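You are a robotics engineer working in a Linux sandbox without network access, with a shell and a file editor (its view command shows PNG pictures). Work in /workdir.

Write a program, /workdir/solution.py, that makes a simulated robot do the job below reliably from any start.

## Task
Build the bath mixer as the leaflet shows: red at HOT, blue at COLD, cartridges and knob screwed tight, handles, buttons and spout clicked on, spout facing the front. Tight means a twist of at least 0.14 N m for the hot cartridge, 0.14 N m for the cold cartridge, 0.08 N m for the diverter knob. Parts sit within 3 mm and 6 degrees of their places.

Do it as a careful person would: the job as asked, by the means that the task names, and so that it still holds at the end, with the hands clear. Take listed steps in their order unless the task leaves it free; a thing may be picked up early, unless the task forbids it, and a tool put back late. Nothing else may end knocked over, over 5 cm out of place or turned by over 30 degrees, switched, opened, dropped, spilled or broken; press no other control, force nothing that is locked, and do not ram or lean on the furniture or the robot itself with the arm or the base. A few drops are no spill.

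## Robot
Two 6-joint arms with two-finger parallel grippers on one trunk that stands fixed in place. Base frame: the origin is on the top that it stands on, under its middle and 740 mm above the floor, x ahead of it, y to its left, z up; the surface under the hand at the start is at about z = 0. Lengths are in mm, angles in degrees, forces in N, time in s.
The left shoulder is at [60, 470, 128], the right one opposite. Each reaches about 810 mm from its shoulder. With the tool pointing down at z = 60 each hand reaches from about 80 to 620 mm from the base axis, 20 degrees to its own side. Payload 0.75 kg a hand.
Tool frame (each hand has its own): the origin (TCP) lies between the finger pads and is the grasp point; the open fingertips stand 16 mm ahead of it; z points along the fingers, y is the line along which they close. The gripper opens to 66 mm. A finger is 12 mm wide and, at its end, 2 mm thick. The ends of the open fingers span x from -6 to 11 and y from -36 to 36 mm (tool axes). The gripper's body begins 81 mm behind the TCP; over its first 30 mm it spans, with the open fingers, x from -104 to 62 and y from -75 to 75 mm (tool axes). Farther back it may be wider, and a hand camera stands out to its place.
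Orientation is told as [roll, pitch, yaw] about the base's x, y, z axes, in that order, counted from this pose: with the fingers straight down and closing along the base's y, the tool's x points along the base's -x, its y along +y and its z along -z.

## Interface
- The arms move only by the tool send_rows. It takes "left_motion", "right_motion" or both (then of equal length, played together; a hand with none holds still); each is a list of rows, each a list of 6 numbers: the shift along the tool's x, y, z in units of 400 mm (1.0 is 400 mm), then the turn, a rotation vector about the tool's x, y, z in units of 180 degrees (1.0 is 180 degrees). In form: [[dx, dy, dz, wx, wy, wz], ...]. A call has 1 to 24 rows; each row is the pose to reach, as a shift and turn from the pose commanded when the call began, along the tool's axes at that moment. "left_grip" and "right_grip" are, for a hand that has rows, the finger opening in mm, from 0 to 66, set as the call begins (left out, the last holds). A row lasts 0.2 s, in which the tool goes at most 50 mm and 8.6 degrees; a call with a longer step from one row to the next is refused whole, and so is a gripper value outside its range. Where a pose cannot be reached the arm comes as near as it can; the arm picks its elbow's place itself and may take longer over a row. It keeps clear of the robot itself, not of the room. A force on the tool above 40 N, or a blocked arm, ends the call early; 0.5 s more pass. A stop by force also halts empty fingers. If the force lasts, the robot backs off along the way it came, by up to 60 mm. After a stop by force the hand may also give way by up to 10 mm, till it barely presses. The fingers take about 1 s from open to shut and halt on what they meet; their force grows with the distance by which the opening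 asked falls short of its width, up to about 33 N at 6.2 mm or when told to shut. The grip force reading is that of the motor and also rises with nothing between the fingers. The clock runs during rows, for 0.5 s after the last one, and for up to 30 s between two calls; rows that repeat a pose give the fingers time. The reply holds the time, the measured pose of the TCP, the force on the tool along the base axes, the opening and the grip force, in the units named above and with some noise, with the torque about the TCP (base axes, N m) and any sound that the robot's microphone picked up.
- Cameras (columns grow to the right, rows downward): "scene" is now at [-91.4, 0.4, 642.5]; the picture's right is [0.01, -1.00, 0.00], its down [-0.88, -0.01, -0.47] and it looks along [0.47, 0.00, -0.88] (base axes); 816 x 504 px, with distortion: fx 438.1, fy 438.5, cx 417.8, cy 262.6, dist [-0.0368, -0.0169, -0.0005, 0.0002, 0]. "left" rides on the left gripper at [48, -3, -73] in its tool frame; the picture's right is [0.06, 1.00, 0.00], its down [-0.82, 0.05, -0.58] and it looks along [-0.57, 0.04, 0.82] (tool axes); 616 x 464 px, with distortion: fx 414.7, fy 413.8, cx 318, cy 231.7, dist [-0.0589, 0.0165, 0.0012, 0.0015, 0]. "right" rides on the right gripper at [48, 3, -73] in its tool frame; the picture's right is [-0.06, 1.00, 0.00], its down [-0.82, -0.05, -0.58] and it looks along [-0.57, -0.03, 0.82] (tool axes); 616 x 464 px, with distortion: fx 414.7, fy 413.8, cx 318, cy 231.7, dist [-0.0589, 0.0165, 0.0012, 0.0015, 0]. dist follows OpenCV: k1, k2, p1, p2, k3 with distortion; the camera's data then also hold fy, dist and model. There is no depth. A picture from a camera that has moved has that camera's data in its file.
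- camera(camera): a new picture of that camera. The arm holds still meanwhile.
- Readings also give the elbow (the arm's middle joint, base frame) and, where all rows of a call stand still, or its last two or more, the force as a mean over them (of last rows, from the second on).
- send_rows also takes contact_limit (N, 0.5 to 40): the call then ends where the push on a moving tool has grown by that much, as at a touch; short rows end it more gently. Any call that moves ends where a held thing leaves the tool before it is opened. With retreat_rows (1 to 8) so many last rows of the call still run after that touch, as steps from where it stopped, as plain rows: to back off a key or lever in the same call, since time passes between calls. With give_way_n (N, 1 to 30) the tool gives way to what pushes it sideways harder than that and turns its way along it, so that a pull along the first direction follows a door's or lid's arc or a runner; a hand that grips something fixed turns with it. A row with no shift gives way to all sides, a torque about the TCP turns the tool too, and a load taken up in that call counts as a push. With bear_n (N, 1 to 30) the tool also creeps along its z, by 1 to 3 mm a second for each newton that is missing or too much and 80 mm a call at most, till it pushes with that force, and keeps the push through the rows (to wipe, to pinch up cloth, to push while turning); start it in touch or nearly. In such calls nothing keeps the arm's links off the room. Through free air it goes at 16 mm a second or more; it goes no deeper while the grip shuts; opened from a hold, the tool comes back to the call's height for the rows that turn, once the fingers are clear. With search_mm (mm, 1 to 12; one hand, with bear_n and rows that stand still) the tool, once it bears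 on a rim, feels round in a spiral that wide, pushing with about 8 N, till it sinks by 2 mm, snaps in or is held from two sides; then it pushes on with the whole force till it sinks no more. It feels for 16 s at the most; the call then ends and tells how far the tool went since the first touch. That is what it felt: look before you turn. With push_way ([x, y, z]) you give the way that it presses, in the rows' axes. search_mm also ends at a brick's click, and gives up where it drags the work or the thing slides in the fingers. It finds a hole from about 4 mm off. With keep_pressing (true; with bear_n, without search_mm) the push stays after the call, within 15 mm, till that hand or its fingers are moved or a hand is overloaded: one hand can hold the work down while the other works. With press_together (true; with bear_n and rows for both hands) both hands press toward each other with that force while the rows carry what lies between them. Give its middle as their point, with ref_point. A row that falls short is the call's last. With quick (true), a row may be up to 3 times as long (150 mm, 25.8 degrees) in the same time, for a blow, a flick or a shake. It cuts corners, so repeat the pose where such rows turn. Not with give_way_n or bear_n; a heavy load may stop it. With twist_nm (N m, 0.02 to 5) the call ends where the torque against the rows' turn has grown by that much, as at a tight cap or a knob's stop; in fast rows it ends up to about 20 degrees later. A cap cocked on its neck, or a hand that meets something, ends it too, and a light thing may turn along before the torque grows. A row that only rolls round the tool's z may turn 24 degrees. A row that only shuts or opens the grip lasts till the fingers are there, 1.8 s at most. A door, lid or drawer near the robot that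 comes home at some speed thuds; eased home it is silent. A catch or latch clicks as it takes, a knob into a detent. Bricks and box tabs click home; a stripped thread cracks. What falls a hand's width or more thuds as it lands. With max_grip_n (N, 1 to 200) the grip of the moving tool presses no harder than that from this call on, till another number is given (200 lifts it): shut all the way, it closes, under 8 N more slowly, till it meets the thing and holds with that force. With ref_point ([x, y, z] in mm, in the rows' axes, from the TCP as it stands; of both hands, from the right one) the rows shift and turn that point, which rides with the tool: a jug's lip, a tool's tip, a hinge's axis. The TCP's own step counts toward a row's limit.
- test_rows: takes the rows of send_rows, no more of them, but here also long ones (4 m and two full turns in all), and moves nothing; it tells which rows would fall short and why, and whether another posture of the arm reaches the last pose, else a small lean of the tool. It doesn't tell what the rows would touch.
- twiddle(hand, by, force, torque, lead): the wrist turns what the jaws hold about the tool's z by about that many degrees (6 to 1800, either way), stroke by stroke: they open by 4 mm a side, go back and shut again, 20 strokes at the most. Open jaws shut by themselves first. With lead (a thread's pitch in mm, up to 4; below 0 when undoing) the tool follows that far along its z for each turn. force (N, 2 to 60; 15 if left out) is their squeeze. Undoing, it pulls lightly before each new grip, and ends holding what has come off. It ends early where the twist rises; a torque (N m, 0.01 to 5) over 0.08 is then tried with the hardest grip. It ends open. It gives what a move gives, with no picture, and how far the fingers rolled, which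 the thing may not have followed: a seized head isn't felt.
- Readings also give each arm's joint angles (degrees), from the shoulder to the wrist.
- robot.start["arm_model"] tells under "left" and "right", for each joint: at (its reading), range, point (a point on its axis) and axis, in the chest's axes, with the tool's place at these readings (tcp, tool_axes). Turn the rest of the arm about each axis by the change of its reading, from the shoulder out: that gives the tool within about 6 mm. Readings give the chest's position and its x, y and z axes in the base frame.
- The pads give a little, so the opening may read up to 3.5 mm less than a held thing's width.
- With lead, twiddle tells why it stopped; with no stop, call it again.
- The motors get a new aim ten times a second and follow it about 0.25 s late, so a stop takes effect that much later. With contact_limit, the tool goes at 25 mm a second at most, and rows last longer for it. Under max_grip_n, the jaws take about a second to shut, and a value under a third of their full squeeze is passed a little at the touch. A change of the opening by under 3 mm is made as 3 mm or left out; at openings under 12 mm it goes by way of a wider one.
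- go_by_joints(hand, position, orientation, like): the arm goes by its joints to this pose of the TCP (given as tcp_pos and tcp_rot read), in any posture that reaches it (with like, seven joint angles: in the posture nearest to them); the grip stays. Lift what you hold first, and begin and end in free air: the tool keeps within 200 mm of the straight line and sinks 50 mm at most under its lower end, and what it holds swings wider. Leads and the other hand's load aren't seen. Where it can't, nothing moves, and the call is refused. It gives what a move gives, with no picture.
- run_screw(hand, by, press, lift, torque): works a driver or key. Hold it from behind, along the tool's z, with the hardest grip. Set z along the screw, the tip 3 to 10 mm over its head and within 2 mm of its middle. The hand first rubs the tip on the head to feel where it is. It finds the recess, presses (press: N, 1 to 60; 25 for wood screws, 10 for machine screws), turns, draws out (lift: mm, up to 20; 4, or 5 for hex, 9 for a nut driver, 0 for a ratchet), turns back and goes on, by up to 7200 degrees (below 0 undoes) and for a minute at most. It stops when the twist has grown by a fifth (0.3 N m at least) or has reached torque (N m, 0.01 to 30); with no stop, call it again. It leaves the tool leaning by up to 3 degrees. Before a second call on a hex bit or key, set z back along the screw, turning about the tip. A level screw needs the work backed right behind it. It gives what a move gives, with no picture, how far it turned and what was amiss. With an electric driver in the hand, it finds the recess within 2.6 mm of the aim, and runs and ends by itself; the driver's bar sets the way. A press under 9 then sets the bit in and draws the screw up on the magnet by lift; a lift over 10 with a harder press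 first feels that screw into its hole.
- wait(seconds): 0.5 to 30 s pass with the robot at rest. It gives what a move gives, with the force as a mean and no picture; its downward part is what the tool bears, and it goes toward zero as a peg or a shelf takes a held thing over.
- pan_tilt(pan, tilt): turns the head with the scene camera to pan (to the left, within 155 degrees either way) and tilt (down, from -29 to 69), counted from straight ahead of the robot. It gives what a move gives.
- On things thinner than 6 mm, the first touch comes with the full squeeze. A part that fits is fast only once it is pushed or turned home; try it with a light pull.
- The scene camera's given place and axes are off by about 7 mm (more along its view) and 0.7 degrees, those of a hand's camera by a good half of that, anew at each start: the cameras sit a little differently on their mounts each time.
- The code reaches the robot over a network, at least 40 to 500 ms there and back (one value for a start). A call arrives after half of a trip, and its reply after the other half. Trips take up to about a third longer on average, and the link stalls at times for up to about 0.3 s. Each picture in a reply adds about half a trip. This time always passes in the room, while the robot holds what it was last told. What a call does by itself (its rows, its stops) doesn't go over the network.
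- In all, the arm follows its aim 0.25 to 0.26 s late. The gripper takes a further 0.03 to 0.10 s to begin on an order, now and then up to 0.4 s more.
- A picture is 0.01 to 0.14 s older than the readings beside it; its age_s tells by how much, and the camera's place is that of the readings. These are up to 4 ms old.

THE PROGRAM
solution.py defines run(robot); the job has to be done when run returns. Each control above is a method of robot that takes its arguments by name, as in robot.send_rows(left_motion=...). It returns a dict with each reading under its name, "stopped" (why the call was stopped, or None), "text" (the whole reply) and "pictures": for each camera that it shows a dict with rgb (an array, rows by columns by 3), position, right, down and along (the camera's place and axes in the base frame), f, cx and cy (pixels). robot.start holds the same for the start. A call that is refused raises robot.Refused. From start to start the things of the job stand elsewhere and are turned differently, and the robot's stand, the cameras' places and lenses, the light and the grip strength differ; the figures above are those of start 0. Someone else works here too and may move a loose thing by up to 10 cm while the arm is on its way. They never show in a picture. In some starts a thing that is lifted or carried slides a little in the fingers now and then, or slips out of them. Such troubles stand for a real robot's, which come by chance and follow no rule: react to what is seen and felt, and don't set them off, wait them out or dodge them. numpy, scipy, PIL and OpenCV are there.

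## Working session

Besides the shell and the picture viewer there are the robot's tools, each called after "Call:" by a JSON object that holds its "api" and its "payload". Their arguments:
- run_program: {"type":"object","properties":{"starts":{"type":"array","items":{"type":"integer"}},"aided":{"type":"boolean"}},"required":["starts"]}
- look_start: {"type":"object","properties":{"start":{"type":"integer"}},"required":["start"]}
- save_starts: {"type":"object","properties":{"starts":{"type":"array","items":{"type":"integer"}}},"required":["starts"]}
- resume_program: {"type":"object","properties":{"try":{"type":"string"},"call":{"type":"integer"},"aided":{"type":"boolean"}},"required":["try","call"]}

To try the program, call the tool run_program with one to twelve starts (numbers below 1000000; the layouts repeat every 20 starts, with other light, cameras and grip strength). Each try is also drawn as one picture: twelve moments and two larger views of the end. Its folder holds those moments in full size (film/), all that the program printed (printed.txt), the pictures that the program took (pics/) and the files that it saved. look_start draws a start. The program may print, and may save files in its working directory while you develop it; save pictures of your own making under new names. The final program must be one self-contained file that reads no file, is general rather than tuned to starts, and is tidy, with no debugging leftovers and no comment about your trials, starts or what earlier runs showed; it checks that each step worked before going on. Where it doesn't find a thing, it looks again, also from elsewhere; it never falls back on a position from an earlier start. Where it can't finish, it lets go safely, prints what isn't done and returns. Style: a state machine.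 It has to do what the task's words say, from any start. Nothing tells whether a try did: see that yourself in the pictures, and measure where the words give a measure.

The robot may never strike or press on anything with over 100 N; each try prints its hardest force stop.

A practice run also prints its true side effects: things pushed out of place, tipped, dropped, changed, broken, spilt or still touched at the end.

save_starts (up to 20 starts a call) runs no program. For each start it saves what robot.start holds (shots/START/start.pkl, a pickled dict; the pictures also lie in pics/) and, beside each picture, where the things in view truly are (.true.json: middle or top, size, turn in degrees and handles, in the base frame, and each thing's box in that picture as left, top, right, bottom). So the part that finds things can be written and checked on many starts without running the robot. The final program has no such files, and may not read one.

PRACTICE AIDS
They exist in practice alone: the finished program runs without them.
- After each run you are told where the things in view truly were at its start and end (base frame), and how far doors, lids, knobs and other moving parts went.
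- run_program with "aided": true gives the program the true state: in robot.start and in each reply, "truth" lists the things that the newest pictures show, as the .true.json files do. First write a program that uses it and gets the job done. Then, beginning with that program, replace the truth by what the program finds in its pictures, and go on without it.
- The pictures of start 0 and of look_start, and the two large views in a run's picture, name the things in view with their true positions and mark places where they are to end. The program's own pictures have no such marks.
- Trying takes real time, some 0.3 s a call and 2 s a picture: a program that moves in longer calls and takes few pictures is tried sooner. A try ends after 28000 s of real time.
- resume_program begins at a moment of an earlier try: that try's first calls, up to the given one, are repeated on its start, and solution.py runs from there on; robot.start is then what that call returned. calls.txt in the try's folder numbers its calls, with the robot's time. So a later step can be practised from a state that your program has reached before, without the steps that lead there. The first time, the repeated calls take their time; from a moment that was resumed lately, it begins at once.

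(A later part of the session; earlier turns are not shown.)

```bash
cd /workdir/dev; cat src/40_arm.py src/50_table.py src/55_steps.py
```

```text
# ---------------------------------------------------------------- an arm with its gripper and camera

# Corners of the finger on the tool's +y side, from the plane that it closes to: the near and far
# end of the tip, the tip's outer corner, and one point each up its outer and its far edge.
FINGER = np.array([[8.3, 0.07, 16], [-1.47, -0.13, 15.6], [8.3, 1.7, 16], [14.45, 15.2, -15], [-23.6, 6.05, -45]])
OPEN = 66.0
TIPS = 16.0
JOINT_LOW = np.array([-170, -95, 25, -100, 8, -171])
JOINT_HIGH = np.array([170, 66, 168, 100, 120, 171])

# The room that a hand takes: its fingers' cross sections (z, x from, x to, thickness) and its body.
FINGER_SECTIONS = np.array([[16, -2, 9, 2], [-15, -13, 15, 16], [-45, -24, 21, 27], [-81, -35, 28, 40]])
FINGER_SKIN = np.array([[x, y, z] for a, b in zip(FINGER_SECTIONS, FINGER_SECTIONS[1:])
                        for z, low, high, thickness in np.linspace(a, b, 5)
                        for x in np.linspace(low, high, 4) for y in (0, thickness)])
HAND = [Box(Pose([0, 0, -96]), (40, 75, 15)), Box(Pose([-52, 0, -111]), (52, 34, 30)),
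        Box(Pose([50, 0, -86]), (15, 24, 25)), Rod([0, 0, -111], [0, 0, -225], 42)]
HAND_SKIN = np.vstack([solid.skin(22) for solid in HAND])


def fingers(gap):
    return [(FINGER + [0, gap / 2, 0]) * [1, side, 1] for side in (1, -1)]


def finger_outline(gap):
    curves = []
    for near, far, outer, outer_up, far_up in fingers(gap):
        curves += [line(near, far, 10, 0.12), line(near, outer, 2, 0.35),
                   line(outer, outer_up, 24, 0.04), line(far, far_up, 24, 0.04)]
    return np.vstack(curves)


class Chain:
    """The arm's kinematics; joints are heading, shoulder, elbow, forearm roll, wrist, tool roll."""

    def __init__(self, model, chest):
        points = np.array(model["point"], float)
        upper = points[3] - points[1]
        self.shoulder = points[1] + np.round(chest)
        self.upper, self.fore = norm(upper), norm(points[5] - points[3])
        self.hand = norm(model["tcp"] - points[5])
        self.crook = angle_between(upper, Z) * np.sign(upper @ np.cross(model["axis"][1], Z)) - model["at"][1]

    def forward(self, q):
        plane = rotation(q[0] * Z)
        upper, fore = plane @ rotation((q[1] + self.crook) * Y), plane @ rotation((q[1] + q[2]) * Y)
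        R = fore @ rotation(q[3] * Z) @ rotation(q[4] * Y) @ rotation(q[5] * Z)
        return Pose(self.shoulder + self.upper * upper[:, 2] + self.fore * fore[:, 2] + self.hand * R[:, 2], R)

    def links(self, q):
        """The upper arm and the forearm."""
        elbow = self.shoulder + self.upper * rotation(q[0] * Z) @ rotation((q[1] + self.crook) * Y) @ Z
        return [Rod(self.shoulder, elbow, 50), Rod(elbow, self.forward(q)(-self.hand * Z), 38)]

    def inverse(self, pose):
        """The joints for a pose, with the elbow up; out of reach, those of the stretched arm."""
        wrist = pose.p - self.hand * pose.R[:, 2] - self.shoulder
        cosine = (wrist @ wrist - self.upper ** 2 - self.fore ** 2) / (2 * self.upper * self.fore)
        bend = np.arccos(np.clip(cosine, -1, 1))
        raised = np.arctan2(self.fore * np.sin(bend), self.upper + self.fore * np.cos(bend))
        shoulder = angle_between(wrist, Z) - np.degrees(raised) - self.crook
        elbow = np.degrees(bend) + self.crook
        rest = (rotation(heading(wrist) * Z) @ rotation((shoulder + elbow) * Y)).T @ pose.R
        return np.array([heading(wrist), shoulder, elbow, heading(rest[:, 2]),
                         angle_between(rest[:, 2], Z), heading([-rest[2, 0], rest[2, 1]])])


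# What may be wrong in an arm's readings, and by about how much: the zeros of the joints, the place
# and lean of the shoulder, the place and lean of the camera on the hand.
ERRORS = np.array([0.9, 0.3, 0.3, 2.5, 2.5, 3.0, 8, 8, 1.5, 0.3, 0.3, 0.4, 0.2, 0.7, 0.25, 0.25])
PLAY = np.array([0.07, 0.42, 0.36, 0.15, 0.15, 0.08])
LEVER = np.radians([450, 500, 380, 200, 200, 40])


class Arm:
    """One arm. Poses going in and out are true ones, as far as the calibration knows them."""

    def __init__(self, robot, side):
        self.robot, self.side = robot, side
        self.chain = Chain(robot.start["arm_model"][side], robot.start["chest position"])
        self.errors = np.zeros(len(ERRORS))
        self.sightings = []
        self.sounds = ""
        self.note(robot.start)
        self.aim = self.q.copy()
        self.droop, self.sense = np.zeros(6), np.zeros(6)
        self.fit_mount(View(robot.start["pictures"][side]))

    def note(self, reply):
        self.reply = reply
        roll, pitch, yaw = reply[self.side + "_tcp_rot"]
        axes = rotation(yaw * Z) @ rotation(pitch * Y) @ rotation(roll * X) @ DOWN
        self.q = self.chain.inverse(Pose(reply[self.side + "_tcp_pos"], axes))
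        self.gap = reply[self.side + "_finger_gap"]
        self.twist = reply[self.side + "_moment"][2]
        self.push = reply[self.side + "_wrist_force"][2]
        self.sounds += "".join(line for line in reply.get("text", "").splitlines() if line.startswith("heard"))

    # ---- the camera and the calibration

    def fit_mount(self, view):
        """Finds the camera's place on the hand from the fingers in its picture."""
        view.pose = self.chain.forward(self.q).inv() @ view.pose
        guesses = nearer_and_farther(view, [Pose()], range(-11, 12, 2))
        tips = finger_outline(self.gap)
        guess = search(view, lambda eye: tips[tips[:, 2] > 0], guesses, 34)[0]
        fit = refine(view, lambda eye: tips, guess, (3, 3, 4), 0.25, reaches=(6, 3, 2), prior=Pose(),
                     pivot=view.eye)
        self.mount = fit.pose.inv() @ view.pose
        return fit

    def look(self):
        view = View(self.robot.camera(camera=self.side)["pictures"][self.side])
        self.place_view(view)
        return view

    def place_view(self, view):
        view.pose = self.mount
        covered = np.zeros((view.height, view.width), np.uint8)
        share = np.linspace(0, 1, 12)[:, None]
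        for side, (near, far, outer, outer_up, far_up) in zip((1, -1), fingers(self.gap)):
            edge = view.project(np.vstack([far_up + (far - far_up) * share, near,
                                           outer + (outer_up - outer) * share * 1.25]))
            beyond = view.width / 2 + side * view.width
            edge = np.vstack([edge, [beyond, edge[-1, 1]], [beyond, 2 * view.height],
                              [edge[0, 0], 2 * view.height]])
            cv2.fillPoly(covered, [np.round(edge).astype(np.int32)], 1)
        view.clear = cv2.dilate(covered, np.ones((9, 9), np.uint8)) == 0
        view.pose = self.tool @ self.camera(self.errors)

    def base(self, errors):
        return Pose(errors[6:9]).turned(rotation([*errors[9:11], 0]), self.chain.shoulder)

    def actual(self, q, errors=None):
        errors = self.errors if errors is None else errors
        return self.base(errors) @ self.chain.forward(q + errors[:6])

    def camera(self, errors):
        """The camera's pose on the tool."""
        return Pose(errors[11:14], rotation([*errors[14:16], 0])) @ self.mount

    def joints(self, pose):
        """The readings that the joints give when the tool truly is at the pose."""
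        return self.chain.inverse(self.base(self.errors).inv() @ pose) - self.errors[:6]

    @property
    def tool(self):
        return self.actual(self.q)

    def calibrate(self, fit, known):
        """Learns from a thing at a known pose, just fitted about its origin in a picture."""
        firmness = np.linalg.inv(np.linalg.inv(fit.information + 1e-6 * np.eye(6))
                                 + np.diag(np.repeat([0.5, 0.12], 3) ** 2))
        in_camera = (self.tool @ self.camera(self.errors)).inv() @ fit.pose
        self.sightings.append((self.q, in_camera, known, np.linalg.cholesky(firmness).T))

        def misses(scaled):
            out = [scaled]
            for q, seen, there, weight in self.sightings:
                pose = self.actual(q, scaled * ERRORS) @ self.camera(scaled * ERRORS) @ seen
                miss = weight @ np.r_[pose.p - there.p, rotation_vector(pose.R @ there.R.T)]
                out.append(miss / (1 + miss @ miss / 25) ** 0.25)
            return np.concatenate(out)

        self.errors = least_squares(misses, self.errors / ERRORS, max_nfev=8).x * ERRORS

    # ---- the room that it needs

    def reaches(self, pose):
        q = self.joints(pose)
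        return bool(np.all((q > JOINT_LOW) & (q < JOINT_HIGH)))

    def solids(self):
        both = Box(Pose([0, 0, -32]), (25, self.gap / 2 + 25, 48))
        return self.chain.links(self.q) + [solid.at(self.tool) for solid in HAND + [both]]

    def room(self, q, gap, solids, load=None):
        """The distance to each solid at these joints; the hand's body keeps a margin of its own."""
        tool = self.actual(q)
        finger = FINGER_SKIN + [0, gap / 2, 0]
        near = np.vstack([finger, finger * [1, -1, 1]] + ([] if load is None else [load]))
        far = np.vstack([tool(HAND_SKIN), self.chain.links(q)[1].skin(60)])
        return np.minimum(gaps(tool(near), solids), gaps(far, solids) - 6)

    # ---- moving

    def send(self, aims, grip=None, **options):
        """Commands the joints of aims, one row each. Tells whether the call ran to its end."""
        start = self.chain.forward(self.aim).inv()
        steps = [start @ self.chain.forward(q) for q in aims]
        options[self.side + "_motion"] = [np.r_[step.p / 400, rotation_vector(step.R) / 180].tolist()
                                          for step in steps]
        if grip is not None:
            options[self.side + "_grip"] = float(np.clip(grip, 0, OPEN))
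        self.note(self.robot.send_rows(**options))
        self.aim = self.q.copy() if self.reply["stopped"] else aims[-1]
        return not self.reply["stopped"]

    def rows(self, start, end, pace=44.0):
        """Aims that lead from start to end in steps that a row can make."""
        jump = self.chain.forward(start).inv() @ self.chain.forward(end)
        turn = np.abs(end - start)
        turns = turn[5] / 22 if turn[:5].max() < 1e-6 else max(norm(rotation_vector(jump.R)), turn.max()) / 7.5
        return list(np.linspace(start, end, int(max(norm(jump.p) / pace, turns)) + 2)[1:])

    def follow(self, path, pace=44.0, **options):
        """Runs the joints along a path through free air, leading each by its droop and its play."""
        aims, last = [self.aim], self.q
        for q in path:
            self.sense = np.where(np.abs(q - last) * LEVER > 0.15, np.sign(q - last), self.sense)
            aims += self.rows(aims[-1], q + self.droop + self.sense * PLAY, pace)
            last = q
        if not all(self.send(aims[k:k + 24], **options) for k in range(1, len(aims), 24)):
            return False
        self.droop = self.aim - self.q - self.sense * PLAY
        return True

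    def straight(self, start, end, spacing=24.0):
        """The path of the joints on a straight line between two poses."""
        count = int(max(norm(end.p - start.p) / spacing, norm(rotation_vector(end.R @ start.R.T)) / 6)) + 1
        return [self.joints(start.toward(end, share)) for share in np.arange(1, count + 1) / count]

    def move(self, pose, spacing=24.0, **options):
        return self.follow(self.straight(self.tool, pose, spacing), **options)

    def settle(self, pose, sideways=0.8, along=1.5, tries=6):
        """Moves to the pose and corrects till the fingertips are that near their place."""
        for _ in range(tries):
            miss = (pose.inv() @ self.tool)(TIPS * Z) - TIPS * Z
            if norm(miss[:2]) < sideways and abs(miss[2]) < along:
                break
            self.move(pose, 10)

    def creep(self, pose, pace=3.0):
        """Adds to the command what is missing to the pose; in touch, that makes the tool press."""
        return self.send(self.rows(self.aim, self.aim + self.joints(pose) - self.q, pace)[-24:])

    def relax(self):
        """Takes the push out of the command."""
        self.send(self.rows(self.aim, self.q + self.droop))

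    def seek(self):
        """Pushes lightly straight down, feeling round for a hole."""
        self.send([self.aim] * 3, bear_n=10, search_mm=4, push_way=(-Z @ self.tool.R).tolist())
        self.aim = self.q.copy()

    def roll(self, by, **options):
        return self.send(self.rows(self.aim, self.aim + [0, 0, 0, 0, 0, by]), **options)

    def open(self, gap):
        self.send([self.aim], gap)

    def shut(self, force=200):
        self.send([self.aim], 0, max_grip_n=force)
        self.pause()

    def pause(self):
        self.send([self.aim] * 3)
# ---------------------------------------------------------------- what is known of the table

TOP = Box(Pose([300, 0, -50]), (1000, 1000, 50))
POLE = [Rod.post(58, 0, 60), Rod([0, 0, 0], [-130, 0, 620], 36)]
LEAST_SCORE = 0.3


class Table:
    """The body with what is mounted on it, the loose things, and what stands in the way."""

    def __init__(self, shoulders):
        self.fixtures = POLE + [Rod.post(r, 0, top, *shoulder[:2]) for shoulder in shoulders
                                for r, top in ((105, 22), (64, 85), (52, 165))]
        self.leaflet = []
        self.body = Pose()
        self.mounted = {}           # by step, with poses in the body's frame
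        self.loose = []
        self.carried = []
        self.refuted = []           # sightings that a closer look did not bear out
        self.spilt = False          # a part has fallen; it may lie anywhere and any way up

    def assembly(self):
        solids = [PLATE] + BODY_SOLIDS + [solid for thing in self.mounted.values() for solid in thing.solids]
        return [solid.at(self.body) for solid in solids]

    def assembly_outline(self, eye):
        things = list(self.mounted.values())
        curves = [seen_past(body_outline(eye), [solid for thing in things for solid in thing.solids], eye)]
        for thing in things:
            others = BODY_SOLIDS + [solid for other in things if other is not thing for solid in other.solids]
            curves.append(seen_past(placed(thing.shape.outline(thing.pose.inv()(eye)), thing.pose), others, eye))
        return np.vstack(curves)

    def solids(self, without=None):
        return ([TOP] + self.fixtures + self.leaflet + self.assembly()
                + [solid for thing in self.loose if thing is not without for solid in thing.solids])

    def all_of(self, *shapes):
        return [thing for thing in self.loose if thing.shape in shapes]

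    def missing(self, shape):
        known = self.loose + self.carried + list(self.mounted.values())
        return STOCK[shape] - sum(thing.shape is shape for thing in known)

    def levels(self, shape, points):
        """The level that a shape would rest on at these points; nan where it cannot be."""
        points = points * [1, 1, 0] + 5 * Z
        levels = np.where((points[:, 0] > -60) & (points[:, 0] < 720) & (np.abs(points[:, 1]) < 600), 0.0, np.nan)
        for solid in self.fixtures + self.leaflet:
            levels[solid.distance(points) < 2] = np.nan
        levels[PLATE.at(self.body).distance(points) < 0] = PLATE_TOP if self.spilt else np.nan
        for block in self.all_of(*NESTS):
            levels[block.solids[0].distance(points) < 0] = NESTS[block.shape].get(shape, np.nan)
        return levels

    def sight(self, view, shape, fallen=False):
        """All that might be a thing of this shape in the picture."""
        screens = self.fixtures + self.leaflet + self.assembly() + view.screens
        if shape not in NESTS:
            screens = screens + [block.solids[0] for block in self.all_of(*NESTS)]
        if shape is SPOUT and not fallen:
            nests = [block.pose @ Pose.upright([0, 0, 0], end) @ SPOUT_NEST
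                     for block in self.all_of(SPOUT_BLOCK) for end in (0, 180)]
            return [fit_thing(view, shape, [nest], 14, screens, turn=(1, 1, 4)) for nest in nests]
        lies = [rotation(vector) for vector in shape.fallen] if fallen else [np.eye(3)]
        return [thing for paint in shape.paints if lies
                for thing in spot(view, shape, paint, lies, lambda points: self.levels(shape, points), screens)]

    def admit(self, sighted):
        """Takes the best of the sighted things into the stock, as far as they are missing."""
        for thing in sorted(sighted, key=lambda thing: -thing.score):
            others = [solid for other in self.loose if thing.shape not in NESTS.get(other.shape, ())
                      for solid in other.solids] + self.assembly()[1:]
            refuted = any(old.shape is thing.shape and norm(old.middle - thing.middle) < 12 for old in self.refuted)
            if (thing.score > LEAST_SCORE and self.missing(thing.shape) > 0 and not refuted
                    and np.all(gaps(thing.pose(thing.shape.hull), others) > -4)):
                self.loose.append(thing)

    def survey(self, view, shapes=tuple(STOCK)):
        """Adds the missing things that the picture shows: blocks first, upright before fallen."""
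        parts = [shape for shape in shapes if shape not in NESTS]
        rounds = [(parts, [False, True])] if self.spilt else [(parts, [False]), (parts, [True])]
        for kinds, ways in [(NESTS, [False])] + rounds:
            self.admit([thing for shape in kinds if self.missing(shape) > 0
                        for fallen in ways for thing in self.sight(view, shape, fallen)])

    def confirm(self, view):
        """Forgets the things whose places the picture shows to be empty."""
        for thing in list(self.loose):
            screens = self.solids(thing)[1:] + view.screens
            whole = outline_at(view, thing.shape.outline, thing.pose)
            shown = view.shows(view.project(seen_past(whole, screens, view.eye)[:, :3]))
            if shown.sum() > 0.7 * len(whole) and fit_thing(view, thing.shape, [thing.pose], 8, screens).score < 0.2:
                self.loose.remove(thing)

    def update(self, view, thing, reach):
        """Finds a thing within reach of its place in a hand's picture. Tells whether it is there."""
        shape, pose = thing.shape, thing.pose
        span = 4 if reach < 10 else 10 if shape.period in (0, 90, 180, 360) else shape.period / 2
        turns = np.linspace(-span, span, 2 * int(span / 6) + 1) if shape.period or pose.tilt > 20 else [0]
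        guesses = [pose.turned(rotation(turn * Z), thing.middle) for turn in (turns if len(turns) > 1 else [0])]
        guesses = [guess.shifted(up * Z) for guess in guesses for up in (-3, 0, 3)]
        nested = NESTS.get(shape, ())
        screens = self.assembly() + view.screens + [solid for other in self.loose if other is not thing
                                                    and other.shape not in nested for solid in other.solids]
        seen = fit_thing(view, shape, guesses, reach, screens, (6, 6, 3))
        #D dev('seen', seen.pose.p - pose.p, wrap(seen.pose.yaw - pose.yaw), seen.support, seen.score, seen.redness)
        if seen.support < 0.45 or seen.score < 0.2:
            return False
        thing.pose = Pose.upright(seen.pose.p, seen.pose.yaw) if pose.tilt < 10 else seen.pose
        thing.note_colour(seen.redness)
        return True
# ---------------------------------------------------------------- the steps of the leaflet

@dataclass(eq=False)
class Step:
    """One part to mount. The heights are those of the part's foot."""
    name: str
    shape: Shape
    at: tuple               # its axis in the body's frame
    over: float             # the highest thing that it has to pass over
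    entry: float            # here it meets its hole or its stem
    rest: float             # this far the hand lowers it without force
    home: float             # here it ends
    colour: int = 0
    twist: float = 0.0      # screwed this tight, in N m; well over what is asked, as the reading is rough
    pitch: float = 0.0
    clicks: bool = False


def pair(shape, *heights, marked=False, **fastening):
    return [Step(f"{port} {shape.name}", shape, PORTS[port], *heights, colour * marked, **fastening)
            for port, colour in (("hot", RED), ("cold", BLUE))]


LEAFLET = (pair(SEAT, 78, 78, 72.5, 53)
           + pair(CARTRIDGE, 78, 78, 72, 66, marked=True, twist=0.25, pitch=2)
           + pair(SHROUD, 124, 99, 79, 78)
           + [Step("diverter knob", KNOB, DIVERTER, 83, 83, 76, 69.5, twist=0.13, pitch=1)]
           + pair(HANDLE, 124, 124, 110, 108.3, marked=True, clicks=True)
           + pair(BUTTON, 135.5, 135.5, 130, 128.5, marked=True, clicks=True)
           + [Step("collar", COLLAR, PORTS["hub"], 78, 78, 78, 78),
              Step("spout", SPOUT, PORTS["hub"], 89, 89, 68.5, 66, clicks=True)])

# A spout that lies on its side is first stood up in its block; this step is in the block's frame.
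NESTING = Step("spout into its block", SPOUT, tuple(SPOUT_NEST.p[:2]), 27, 27, 6, 5)
```

```bash
cd /workdir/dev; cat src/60_planning.py
```

```text
# ---------------------------------------------------------------- planning

PAD_MIDDLE = 12.0       # the jaws bear on a part this far ahead of the TCP
HOVER = 11.0            # the hand looks last from this far over where it will touch
RELAY_COST = 14.0       # setting a part down on the way is worth this much awkwardness


def grasp(shape, yaw, lean):
    """The tool's pose in a part's frame; it leans about the line along which the jaws close."""
    axes = rotation(yaw * Z) @ DOWN @ rotation(lean * Y)
    return Pose((shape.tips + TIPS - PAD_MIDDLE) * Z, axes) @ Pose([-shape.seat, 0, -PAD_MIDDLE])


def grasp_yaws(thing):
    shape = thing.shape
    if thing.pose.tilt > 20 and thing.pose.tilt < 160:
        level = heading(np.cross(Z, thing.pose.R.T @ Z)) - 90
        return [level, level + 180]
    if shape is SPOUT:
        return [shape.jaws + offset for offset in (0, -9, 9)]
    return shape.jaws + np.arange(0, 360, shape.period or 15)


def opening(shape):
    return min(shape.width + 20, OPEN)


def backed_off(arm, thing, tool):
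    """The tool drawn back till the fingertips are clear of the thing, leaning as the arm's reach demands."""
    local = tool.inv()(thing.pose(thing.shape.hull))
    between = local[np.abs(local[:, 0]) < 30, 2]
    back = max(TIPS - between.min(initial=TIPS) + HOVER, 0)
    tool = tool @ Pose(-back * Z)
    axis = unit(np.cross(Z, arm.chain.shoulder - tool.p))
    leaning = (tool.turned(rotation(lean * axis), tool(TIPS * Z)) for lean in np.arange(0, back / 6, 1.5))
    return next((pose for pose in leaning if arm.reaches(pose)), tool)


def aloft(arm, pose, level, radius=1e3):
    """The pose raised to that level and drawn toward the shoulder till it is within reach and radius."""
    pose = pose.shifted(max(level - pose.p[2], 0) * Z)
    inward = (arm.chain.shoulder - pose.p) * [1, 1, 0]
    for drawn in np.arange(max(norm(inward) - radius, 0), max(norm(inward) - 200, 1), 8):
        if arm.reaches(pose.shifted(unit(inward) * drawn)):
            return pose.shifted(unit(inward) * drawn)
    return pose


def awkwardness(arm, poses, gap, solids):
    """How near the arm comes to its limits and to other things at these poses; inf if too near."""
    joints = np.array([arm.joints(pose) for pose in poses])
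    if not np.all((joints > JOINT_LOW) & (joints < JOINT_HIGH)):
        return np.inf
    room = np.min([arm.room(q, gap, solids) for q in joints[:2]], axis=0)
    if room.min() < 0.5:
        return np.inf
    crowding = np.maximum(12 - room[1:], 0)
    return (0.1 * (crowding ** 2).max() + np.abs(joints[0, 5]) / 70 + max(40 - joints[:, 2].min(), 0) / 3
            + max(joints[:, 4].max() - 110, 0) / 3)


@dataclass
class Plan:
    """How to move a thing: grip is the tool in its frame, target its pose when it is down."""
    arm: Arm
    thing: Thing
    grip: Pose
    target: Pose
    cost: float
    step: Step = None       # none if it only goes to another place on the table


def cheapest(plans):
    return min((plan for plan in plans if plan and plan.cost < np.inf), key=lambda plan: plan.cost, default=None)


class Planner:
    """Chooses the arm, the grip and the way for moving one thing."""

    def __init__(self, table, arms):
        self.table, self.arms = table, arms

    def lift(self, thing):
        """How far a thing has to go straight up before it is free."""
        plumb = thing.middle * [1, 1, 0] + np.arange(0, 160, 2)[:, None] * Z
        under = np.min([solid.distance(plumb) for solid in self.table.solids(thing)], axis=0) < 2
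        return max(plumb[under, 2].max() - thing.pose(thing.shape.hull)[:, 2].min(), 0) + 12

    def pick_cost(self, arm, thing, grip):
        tool = thing.pose @ grip
        poses = [tool, backed_off(arm, thing, tool), tool.shifted(28 * Z)]
        return awkwardness(arm, poses, opening(thing.shape), self.table.solids(thing) + thing.solids)

    def put_cost(self, arm, thing, grip, target, rise):
        tool, there = target.shifted(1.5 * Z) @ grip, Thing(thing.shape, target)
        poses = [tool, backed_off(arm, there, tool), tool.shifted(rise * Z)]
        return awkwardness(arm, poses, thing.shape.width + 14, self.table.solids(thing))

    def best_pick(self, arm, thing, lean):
        grips = [grasp(thing.shape, yaw, lean) for yaw in grasp_yaws(thing)]
        return min(((self.pick_cost(arm, thing, grip), grip) for grip in grips), key=lambda pair: pair[0])

    def fitting(self, arm, thing, grip, step, cost=0.0):
        """The best of the equal ways in which a part in this grip can go onto the body."""
        plans = []
        for yaw in np.arange(0, 360, thing.shape.period if step.clicks and thing.shape.period else 20):
            target = self.table.body @ Pose.upright([*step.at, step.rest], yaw)
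            put = self.put_cost(arm, thing, grip, target, step.over + HOVER - step.rest)
            if step.twist:
                put += max(arm.joints(target @ grip)[5] + 20, 0) / 30
            plans.append(Plan(arm, thing, grip, target, cost + put, step))
        return cheapest(plans)

    def finishes(self, step, thing, picked):
        """The best plan to mount a part, either picked where it is or as if it stood at hand."""
        shape, best = thing.shape, None
        for lean in sorted(range(-16, 17, 2), key=abs):
            price = abs(lean) * (2.0 if step.twist or shape is HANDLE else 0.7)
            for arm in self.arms:
                pick, grip = self.best_pick(arm, thing, lean) if picked else (0, grasp(shape, shape.jaws, lean))
                if price + pick < (best.cost if best else np.inf):
                    best = cheapest([best, self.fitting(arm, thing, grip, step, price + pick)])
        return best

    def mounting(self, step, thing):
        """The plan that brings a part onto the body or, failing that, to a better place."""
        finish = self.finishes(step, thing, False)
        direct = self.finishes(step, thing, True) if thing.pose.tilt < 10 else None
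        patience = np.inf if thing.shape is SPOUT else RELAY_COST * (1 + 2 * thing.moves)
        if not finish or direct and direct.cost < finish.cost + patience:
            return direct
        tilt = 0 if thing.pose.tilt < 20 else thing.pose.tilt
        for lean in sorted(np.arange(-100, 101, 5), key=lambda lean: abs(abs(lean) - tilt / 2))[:15]:
            picks = [(arm, *self.best_pick(arm, thing, lean)) for arm in self.arms]
            relay = cheapest(self.relay(arm, thing, grip, finish, cost) for arm, cost, grip in picks if cost < np.inf)
            if relay:
                return relay
        return direct

    def relay(self, arm, thing, grip, finish=None, cost=0.0):
        """Stands a part in this grip where the arm of the finishing plan can take it."""
        if thing.shape is SPOUT:
            return self.nesting(arm, thing, grip, cost)
        spots = [spot for spot in self.free_spots(thing, finish.target.p * [1, 1, 0] if finish else thing.pose.p)
                 if all(norm((spot - a.chain.shoulder)[:2]) < 545 for a in (arm, finish.arm if finish else arm))]
        best = None
        for rank, spot in enumerate(spots[:12]):
            price = cost + rank / 2 + (self.handiness(finish, spot) if finish else 0)
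            targets = [Pose.upright(spot, yaw) for yaw in np.arange(0, 360, 30) if price < np.inf]
            best = cheapest([best] + [Plan(arm, thing, grip, target, price + self.put_cost(arm, thing, grip, target, 20))
                                      for target in targets])
            if best and best.cost < cost + 10:
                break
        return best

    def nesting(self, arm, thing, grip, cost):
        """Stands the spout in its block, if possible with its outlet on the post."""
        plans = []
        for block in self.table.all_of(SPOUT_BLOCK):
            others = self.table.solids(block)[1:] if thing in self.table.carried else self.table.assembly()
            for yaw in np.arange(-180, 180, 15):
                target = block.pose @ Pose.upright([*NESTING.at, NESTING.rest], yaw)
                if gaps(target(SPOUT.hull), others).min() > 15:
                    put = self.put_cost(arm, thing, grip, target, NESTING.over + HOVER) + 8 * (yaw != 0)
                    plans.append(Plan(arm, thing, grip, target, cost + put, NESTING))
        return cheapest(plans)

    def free_spots(self, thing, near):
        """Places on the table with room for a thing and a hand, those on its way first."""
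        spots = np.mgrid[110:520:20, -400:401:20, 10:11].reshape(3, -1).T.astype(float)
        room = np.min([solid.distance(spots) for solid in self.table.solids(thing)[1:]], axis=0) - thing.shape.radius
        spots, room = spots[room > 22] * [1, 1, 0], room[room > 22]
        way = np.linalg.norm(spots - thing.pose.p, axis=1) / 2 + np.linalg.norm(spots - near, axis=1)
        return spots[np.argsort(way + 4 * np.maximum(50 - room, 0))]

    def handiness(self, finish, spot):
        """What it would cost to pick the thing from that spot for the finishing plan."""
        thing, before, costs = finish.thing, finish.thing.pose, []
        for yaw in np.arange(0, 360, 30):
            thing.pose = Pose.upright(spot, yaw)
            costs.append(self.pick_cost(finish.arm, thing, finish.grip))
        thing.pose = before
        return min(costs)


def route(arm, goal, solids, load=None):
    """Legs of joint paths to the goal: up, across and down, as low as is safe. None if there is no way."""
    start, ends = arm.tool, [arm.q, arm.joints(goal)]
    end_room = [arm.room(q, arm.gap, solids, load).min() for q in ends]
    best = np.inf, None
    for level, radius in [(level, 1e3) for level in (0, 100, 135, 170, 205, 240)] + [(240, 380), (280, 280)]:
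        up, over = aloft(arm, start, level, radius), aloft(arm, goal, level, radius)
        first, last = arm.joints(up), arm.joints(over)
        count = int(np.max(np.abs(last - first) * np.maximum(LEVER, 2)) / 26) + 1
        legs = [arm.straight(start, up), list(np.linspace(first, last, count + 1)[1:]), arm.straight(over, goal)]
        path = [q for leg in legs for q in leg]
        if not np.all((np.array(path) > JOINT_LOW - 4) & (np.array(path) < JOINT_HIGH + 2)):
            continue
        shortfall = 0.0
        for q in path:
            room = arm.room(q, arm.gap, solids, load).min()
            wanted = min([26] + [ease + 0.3 * norm((q - end) * LEVER) for ease, end in zip(end_room, ends)])
            shortfall += max(wanted - room, 0) ** 2 if room > min(2, *end_room) - 1 else np.inf
        if shortfall + level / 10 < best[0]:
            moving = [norm(up.p - start.p) > 3, True, norm(over.p - goal.p) > 3]
            best = shortfall + level / 10, [leg for leg, moves in zip(legs, moving) if moves]
        if shortfall < 4:
            break
    return best[1]
```

```bash
cd /workdir/dev; sed -n 1,290p src/70_job.py
```

```text
# ---------------------------------------------------------------- the job

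class State(Enum):
    SURVEY = auto()         # find the body and the leaflet with the head camera
    CALIBRATE = auto()      # learn each arm's errors from pictures of the body
    SEARCH = auto()         # find the loose things with the head camera
    SCOUT = auto()          # look for a missing part with the hand cameras
    CHOOSE = auto()         # take the next step of the leaflet, a part and a plan for it
    APPROACH = auto()       # go over the part and find it with the hand camera
    GRASP = auto()
    CARRY = auto()
    SET_DOWN = auto()       # stand it on the table for the other arm or another grip
    INSERT = auto()
    SCREW = auto()
    PRESS = auto()          # press it home in the grip
    PUSH = auto()           # press it home with the fingertips
    CHECK = auto()          # let go and see that the part is home
    FINISH = auto()
    END = auto()


class Trouble(Exception):
    """Something did not work; the state tells where to go on."""

    def __init__(self, what, state):
        super().__init__(what)
        self.state = state


HEAD_VIEWS = ((0, 58), (25, 55), (-25, 55), (0, 45), (55, 62), (-55, 62), (0, 69))
MOST_TROUBLES = 10          # in one step
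SCREW_GRIP = 15             # N; the jaws slip on a part before its thread can come to harm
MOST_PUSH = 32              # N


class Job:
    def __init__(self, robot):
        self.robot = robot
        self.arms = [Arm(robot, "left"), Arm(robot, "right")]
        self.table = Table([arm.chain.shoulder for arm in self.arms])
        self.planner = Planner(self.table, self.arms)
        self.steps = LEAFLET
        self.plan = None
        self.held = None            # the pose of the thing in the hand, in the tool's frame
        self.fast = False           # this step's part is screwed tight or has clicked
        self.parked = set()
        self.troubles = 0

    def run(self, state=State.SURVEY):
        while state is not State.END:
            #D state = dev_state(self, state)
            try:
                state = getattr(self, state.name.lower())()
            except (Trouble, self.robot.Refused) as trouble:
                print(f"{self.step.name if self.step else 'end'}: {trouble}")
                self.troubles += 1
                state = getattr(trouble, "state", State.SEARCH)
                if self.troubles > MOST_TROUBLES:
                    state = State.FINISH if self.troubles < MOST_TROUBLES + 4 else State.END
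        undone = [step.name for step in self.steps if step not in self.table.mounted]
        print("Not done: " + ", ".join(undone) if undone else "The mixer is built.")

    @property
    def step(self):
        return next((step for step in self.steps if step not in self.table.mounted), None)

    @property
    def arm(self):
        return self.plan.arm

    @property
    def thing(self):
        return self.plan.thing

    def candidates(self):
        """The loose parts that may do for this step, the likeliest first."""
        step = self.step
        side = self.table.body.R[:, 1] * np.sign(step.at[1])
        things = [thing for thing in self.table.all_of(step.shape) if thing.colour != -step.colour or not step.colour]
        return sorted(things, key=lambda thing: (-abs(thing.colour), -thing.moves, -thing.redness * step.colour,
                                                 -thing.pose.p @ side))

    # ---- getting about

    def travel(self, arm, goal):
        """Takes an arm to a pose, after the other one has made way."""
        for other in self.arms:
            if other is not arm:
                self.park(other)
        self.parked.discard(arm)
        self.go(arm, goal)

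    def go(self, arm, goal):
        carrying = self.held is not None and arm is self.arm
        load = self.held(self.thing.shape.hull) if carrying else None
        solids = self.table.solids() + [solid for other in self.arms if other is not arm for solid in other.solids()]
        legs = route(arm, goal, solids, load)
        if legs is None:
            arm.move(aloft(arm, arm.tool, min(arm.tool.p[2] + 40, 260)))
            raise Trouble("no free way for the arm", State.SEARCH)
        for leg in legs:
            if not arm.follow(leg, 32 if carrying else 44):
                stop = arm.reply["stopped"]
                #D dev_reply(arm)
                self.feel_held()
                raise Trouble(f"the arm was {stop}", State.SEARCH)

    def park(self, arm):
        if arm not in self.parked:
            side = np.sign(arm.chain.shoulder[1])
            self.go(arm, Pose(arm.chain.shoulder + [110, 190 * side, 110], rotation(60 * side * Z) @ DOWN))
            self.parked.add(arm)

    # ---- looking

    def head_views(self):
        """Pictures of the head camera from one direction after another, set right by the body in them."""
        for arm in self.arms:
            self.park(arm)
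        for pan, tilt in HEAD_VIEWS:
            self.robot.pan_tilt(pan=pan, tilt=tilt)
            view = View(self.robot.camera(camera="scene")["pictures"]["scene"])
            view.screens = [solid for arm in self.arms for solid in arm.solids()]
            fit = find_body(view, self.table.assembly_outline)
            #D dev('head', fit.pose.p, fit.pose.yaw, fit.support, fit.count)
            if fit.support > 0.4:
                moved = norm((fit.pose.p - self.table.body.p)[:2]) > 14
                if moved or abs(wrap(fit.pose.yaw - self.table.body.yaw)) > 3:
                    self.table.body = Pose.upright(fit.pose.p * [1, 1, 0], fit.pose.yaw)
                view.pose = view.pose.shifted(self.table.body.p - fit.pose.p)
                yield view

    def sight_body(self, view):
        """The body as a hand's picture shows it, level, and true at the place of this step."""
        body, outline = self.table.body, self.table.assembly_outline
        at = np.array([*self.step.at, self.step.entry])
        for doubt in (1, 3):
            fit = fit_body(view, outline, body, doubt, view.screens)
            fit = refine(view, outline, fit.pose, 3 * doubt, 0.3 * doubt, view.screens, (2,), body)
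            #D dev('body', fit.pose(at) - body(at), wrap(fit.pose.yaw - body.yaw), fit.support, fit.count)
            if fit.support > 0.38 and fit.count > 40:
                seen = Pose.upright(fit.pose(at), fit.pose.yaw) @ Pose(-at)
                self.table.body = Pose(seen.p * [1, 1, 0], seen.R)
                return seen
        self.arm.move(self.arm.tool.shifted(self.clearance() * Z), 10)
        raise Trouble("the body is not where it was", State.SEARCH)

    def clearance(self):
        """How far the hand has to go up for its part to be clear of the place of this step."""
        return 0 if self.held is None else max(self.plan.step.over + HOVER - (self.arm.tool @ self.held).p[2], 0)

    def sight_held(self, margin=0.1):
        """Measures how the thing lies in the hand. Gives the picture."""
        arm, shape = self.arm, self.thing.shape
        self.feel_held()
        view = arm.look()
        pose, view.pose = view.pose, arm.camera(arm.errors)
        screens = [solid.at(arm.tool.inv()) for solid in self.table.assembly()[1:] + [
            block.solids[0] for block in self.table.all_of(*NESTS)] if solid.distance(view.eye[None])[0] > 0]
        kept = judged(view, shape, refine(view, shape.outline, self.held, 0.3, 0.3, screens, (2,)))
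        for slides, pitches, reach in (((-3, 0, 3), (-5, 0, 5), 6), ((-8, -4, 0, 4, 8), range(-24, 25, 8), 10)):
            guesses = [self.held.turned(rotation(pitch * Y), PAD_MIDDLE * Z).shifted(slide * Z)
                       for slide in slides for pitch in pitches]
            seen = fit_thing(view, shape, guesses, reach, screens, (3, 1, 4), (1, 3, 3), level=False, keep=6)
            #D dev('held', seen.pose.p - self.held.p, rotation_vector(seen.pose.R @ self.held.R.T), seen.support, kept.support, seen.score, seen.redness, arm.gap)
            if seen.evidence > max(0.4, kept.evidence + margin):
                self.held, kept = seen.pose, seen
            if kept.support > (0.4 if shape is SPOUT else 0.55):
                break
            margin = 0.15
        self.thing.note_colour(kept.redness)
        view.pose, view.screens = pose, shape.at(arm.tool @ self.held)
        return view

    def sight_target(self):
        """Looks at the held part and at its place. Gives the tool's pose that sets it there."""
        plan, view = self.plan, self.sight_held()
        if plan.step is NESTING:
            block = self.table.all_of(SPOUT_BLOCK)[0]
            if not self.table.update(view, block, 15):
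                self.arm.move(self.arm.tool.shifted(self.clearance() * Z), 10)
                raise Trouble("the block is not where it was", State.SEARCH)
            host, yaw = block.pose, plan.target.yaw
        else:
            yaw = plan.target.yaw - self.table.body.yaw
            host = self.sight_body(view)
            yaw += host.yaw
        plan.target = Pose.upright(host([*plan.step.at, plan.step.rest]), yaw)
        return plan.target @ self.held.inv()

    # ---- handling

    def feel_held(self):
        """Raises a trouble if the thing has left the hand."""
        if self.held is None:
            return
        if self.arm.reply["stopped"]:
            self.arm.pause()
        if self.arm.gap < self.thing.shape.width - 7:
            over_place = self.plan.step is self.step and norm((self.arm.tool.p - self.plan.target.p)[:2]) < 20
            self.held, self.table.carried, self.table.spilt = None, [], True
            raise Trouble("the part slipped out of the hand", State.CHECK if over_place else State.SEARCH)

    def take(self, thing, grip):
        """Goes down on a thing that the hand stands over, and grips it."""
        arm, tool = self.arm, thing.pose @ grip
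        arm.settle(backed_off(arm, thing, tool), 2, 6, 2)
        arm.move(tool @ Pose(-4 * Z), 12)
        arm.settle(tool)
        #D dev('at grasp', (tool.inv() @ arm.tool).p)
        arm.shut()
        #D dev('grip', arm.gap, arm.reply[arm.side + '_gripper_force'])
        if not -6 < arm.gap - thing.shape.width < 5:
            gap = arm.gap
            self.let_go(thing.pose)
            raise Trouble(f"the jaws closed to {gap:.0f} mm", State.CHOOSE)
        self.held = arm.tool.inv() @ thing.pose
        self.held.p[1] = grip.inv().p[1]
        self.table.loose.remove(thing)
        self.table.carried = [thing]

    def let_go(self, pose):
        """Leaves the thing at that pose and draws the hand back."""
        arm, thing = self.arm, self.thing
        arm.relax()
        arm.open(thing.shape.width + 14)
        thing.pose, self.held, self.table.carried = pose, None, []
        if thing not in self.table.loose:
            self.table.loose.append(thing)
        arm.move(backed_off(arm, thing, arm.tool), 12)

    def lower(self, tool, touch=None):
        """Lowers the tool to that pose or till it bears lightly; it lines up over the height touch first."""
        arm = self.arm

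        def height():
            return arm.tool.p[2] - tool.p[2]

        if touch is not None:
            if height() > touch + HOVER + 6:
                arm.move(tool.shifted((touch + HOVER + 2) * Z), 8)
            for _ in range(6):
                if height() < touch + (7 if norm((arm.tool.p - tool.p)[:2]) < 0.5 else 3):
                    break
                arm.creep(arm.tool.toward(tool.shifted((height() - 3) * Z), 0.8))
            #D dev('lined up', arm.tool.p - tool.p - touch * Z)
        excess = 0.0
        while height() > 0.5 and excess < 9:
            before, down = height(), min(height() + 1.5, 11 - excess)
            if not arm.creep(tool.shifted((before - down) * Z)):
                break
            excess = max(excess + down - (before - height()), 0)
            #D dev('lowered', arm.tool.p - tool.p, excess, arm.push)
        self.feel_held()

    def press_down(self):
        """Pushes ever harder, till the part clicks or the push is as hard as it may be."""
        arm = self.arm
        for _ in range(9):
            if self.clicked() or arm.push > (MOST_PUSH if self.step.clicks else 12):
                break
            if not arm.creep(arm.tool.shifted(-6 * Z)):
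                break
            #D dev('press', arm.tool.p - (self.plan.target @ self.plan.grip).p, arm.reply[arm.side + '_wrist_force'], arm.gap, arm.sounds)
        self.fast = self.clicked()

    def clicked(self):
        return self.step.clicks and "snap" in self.arm.sounds

    def regrip(self, tool, roll):
        """Opens, rolls back to that angle about the axis of the tool at this pose, and grips again."""
        arm = self.arm
        arm.open(self.step.shape.width + 13)
        arm.roll(roll - arm.q[5])
        axis = tool(PAD_MIDDLE * Z)
        tool = arm.actual(np.r_[arm.joints(tool)[:5], roll])
        arm.settle(tool.shifted(axis - tool(PAD_MIDDLE * Z)), 1.2, 2.2, 3)
        arm.shut(SCREW_GRIP)

    def tighten(self, friction):
        """Turns on in small steps. Tells whether the twist has grown to what is wanted."""
        arm = self.arm
        for _ in range(14):
            if arm.twist - friction >= self.step.twist or arm.aim[5] > 168:
                break
            arm.roll(3)
            #D dev('tighten', arm.q[5], arm.twist, friction, arm.gap)
        return arm.twist - friction >= self.step.twist

    # ---- the states
```

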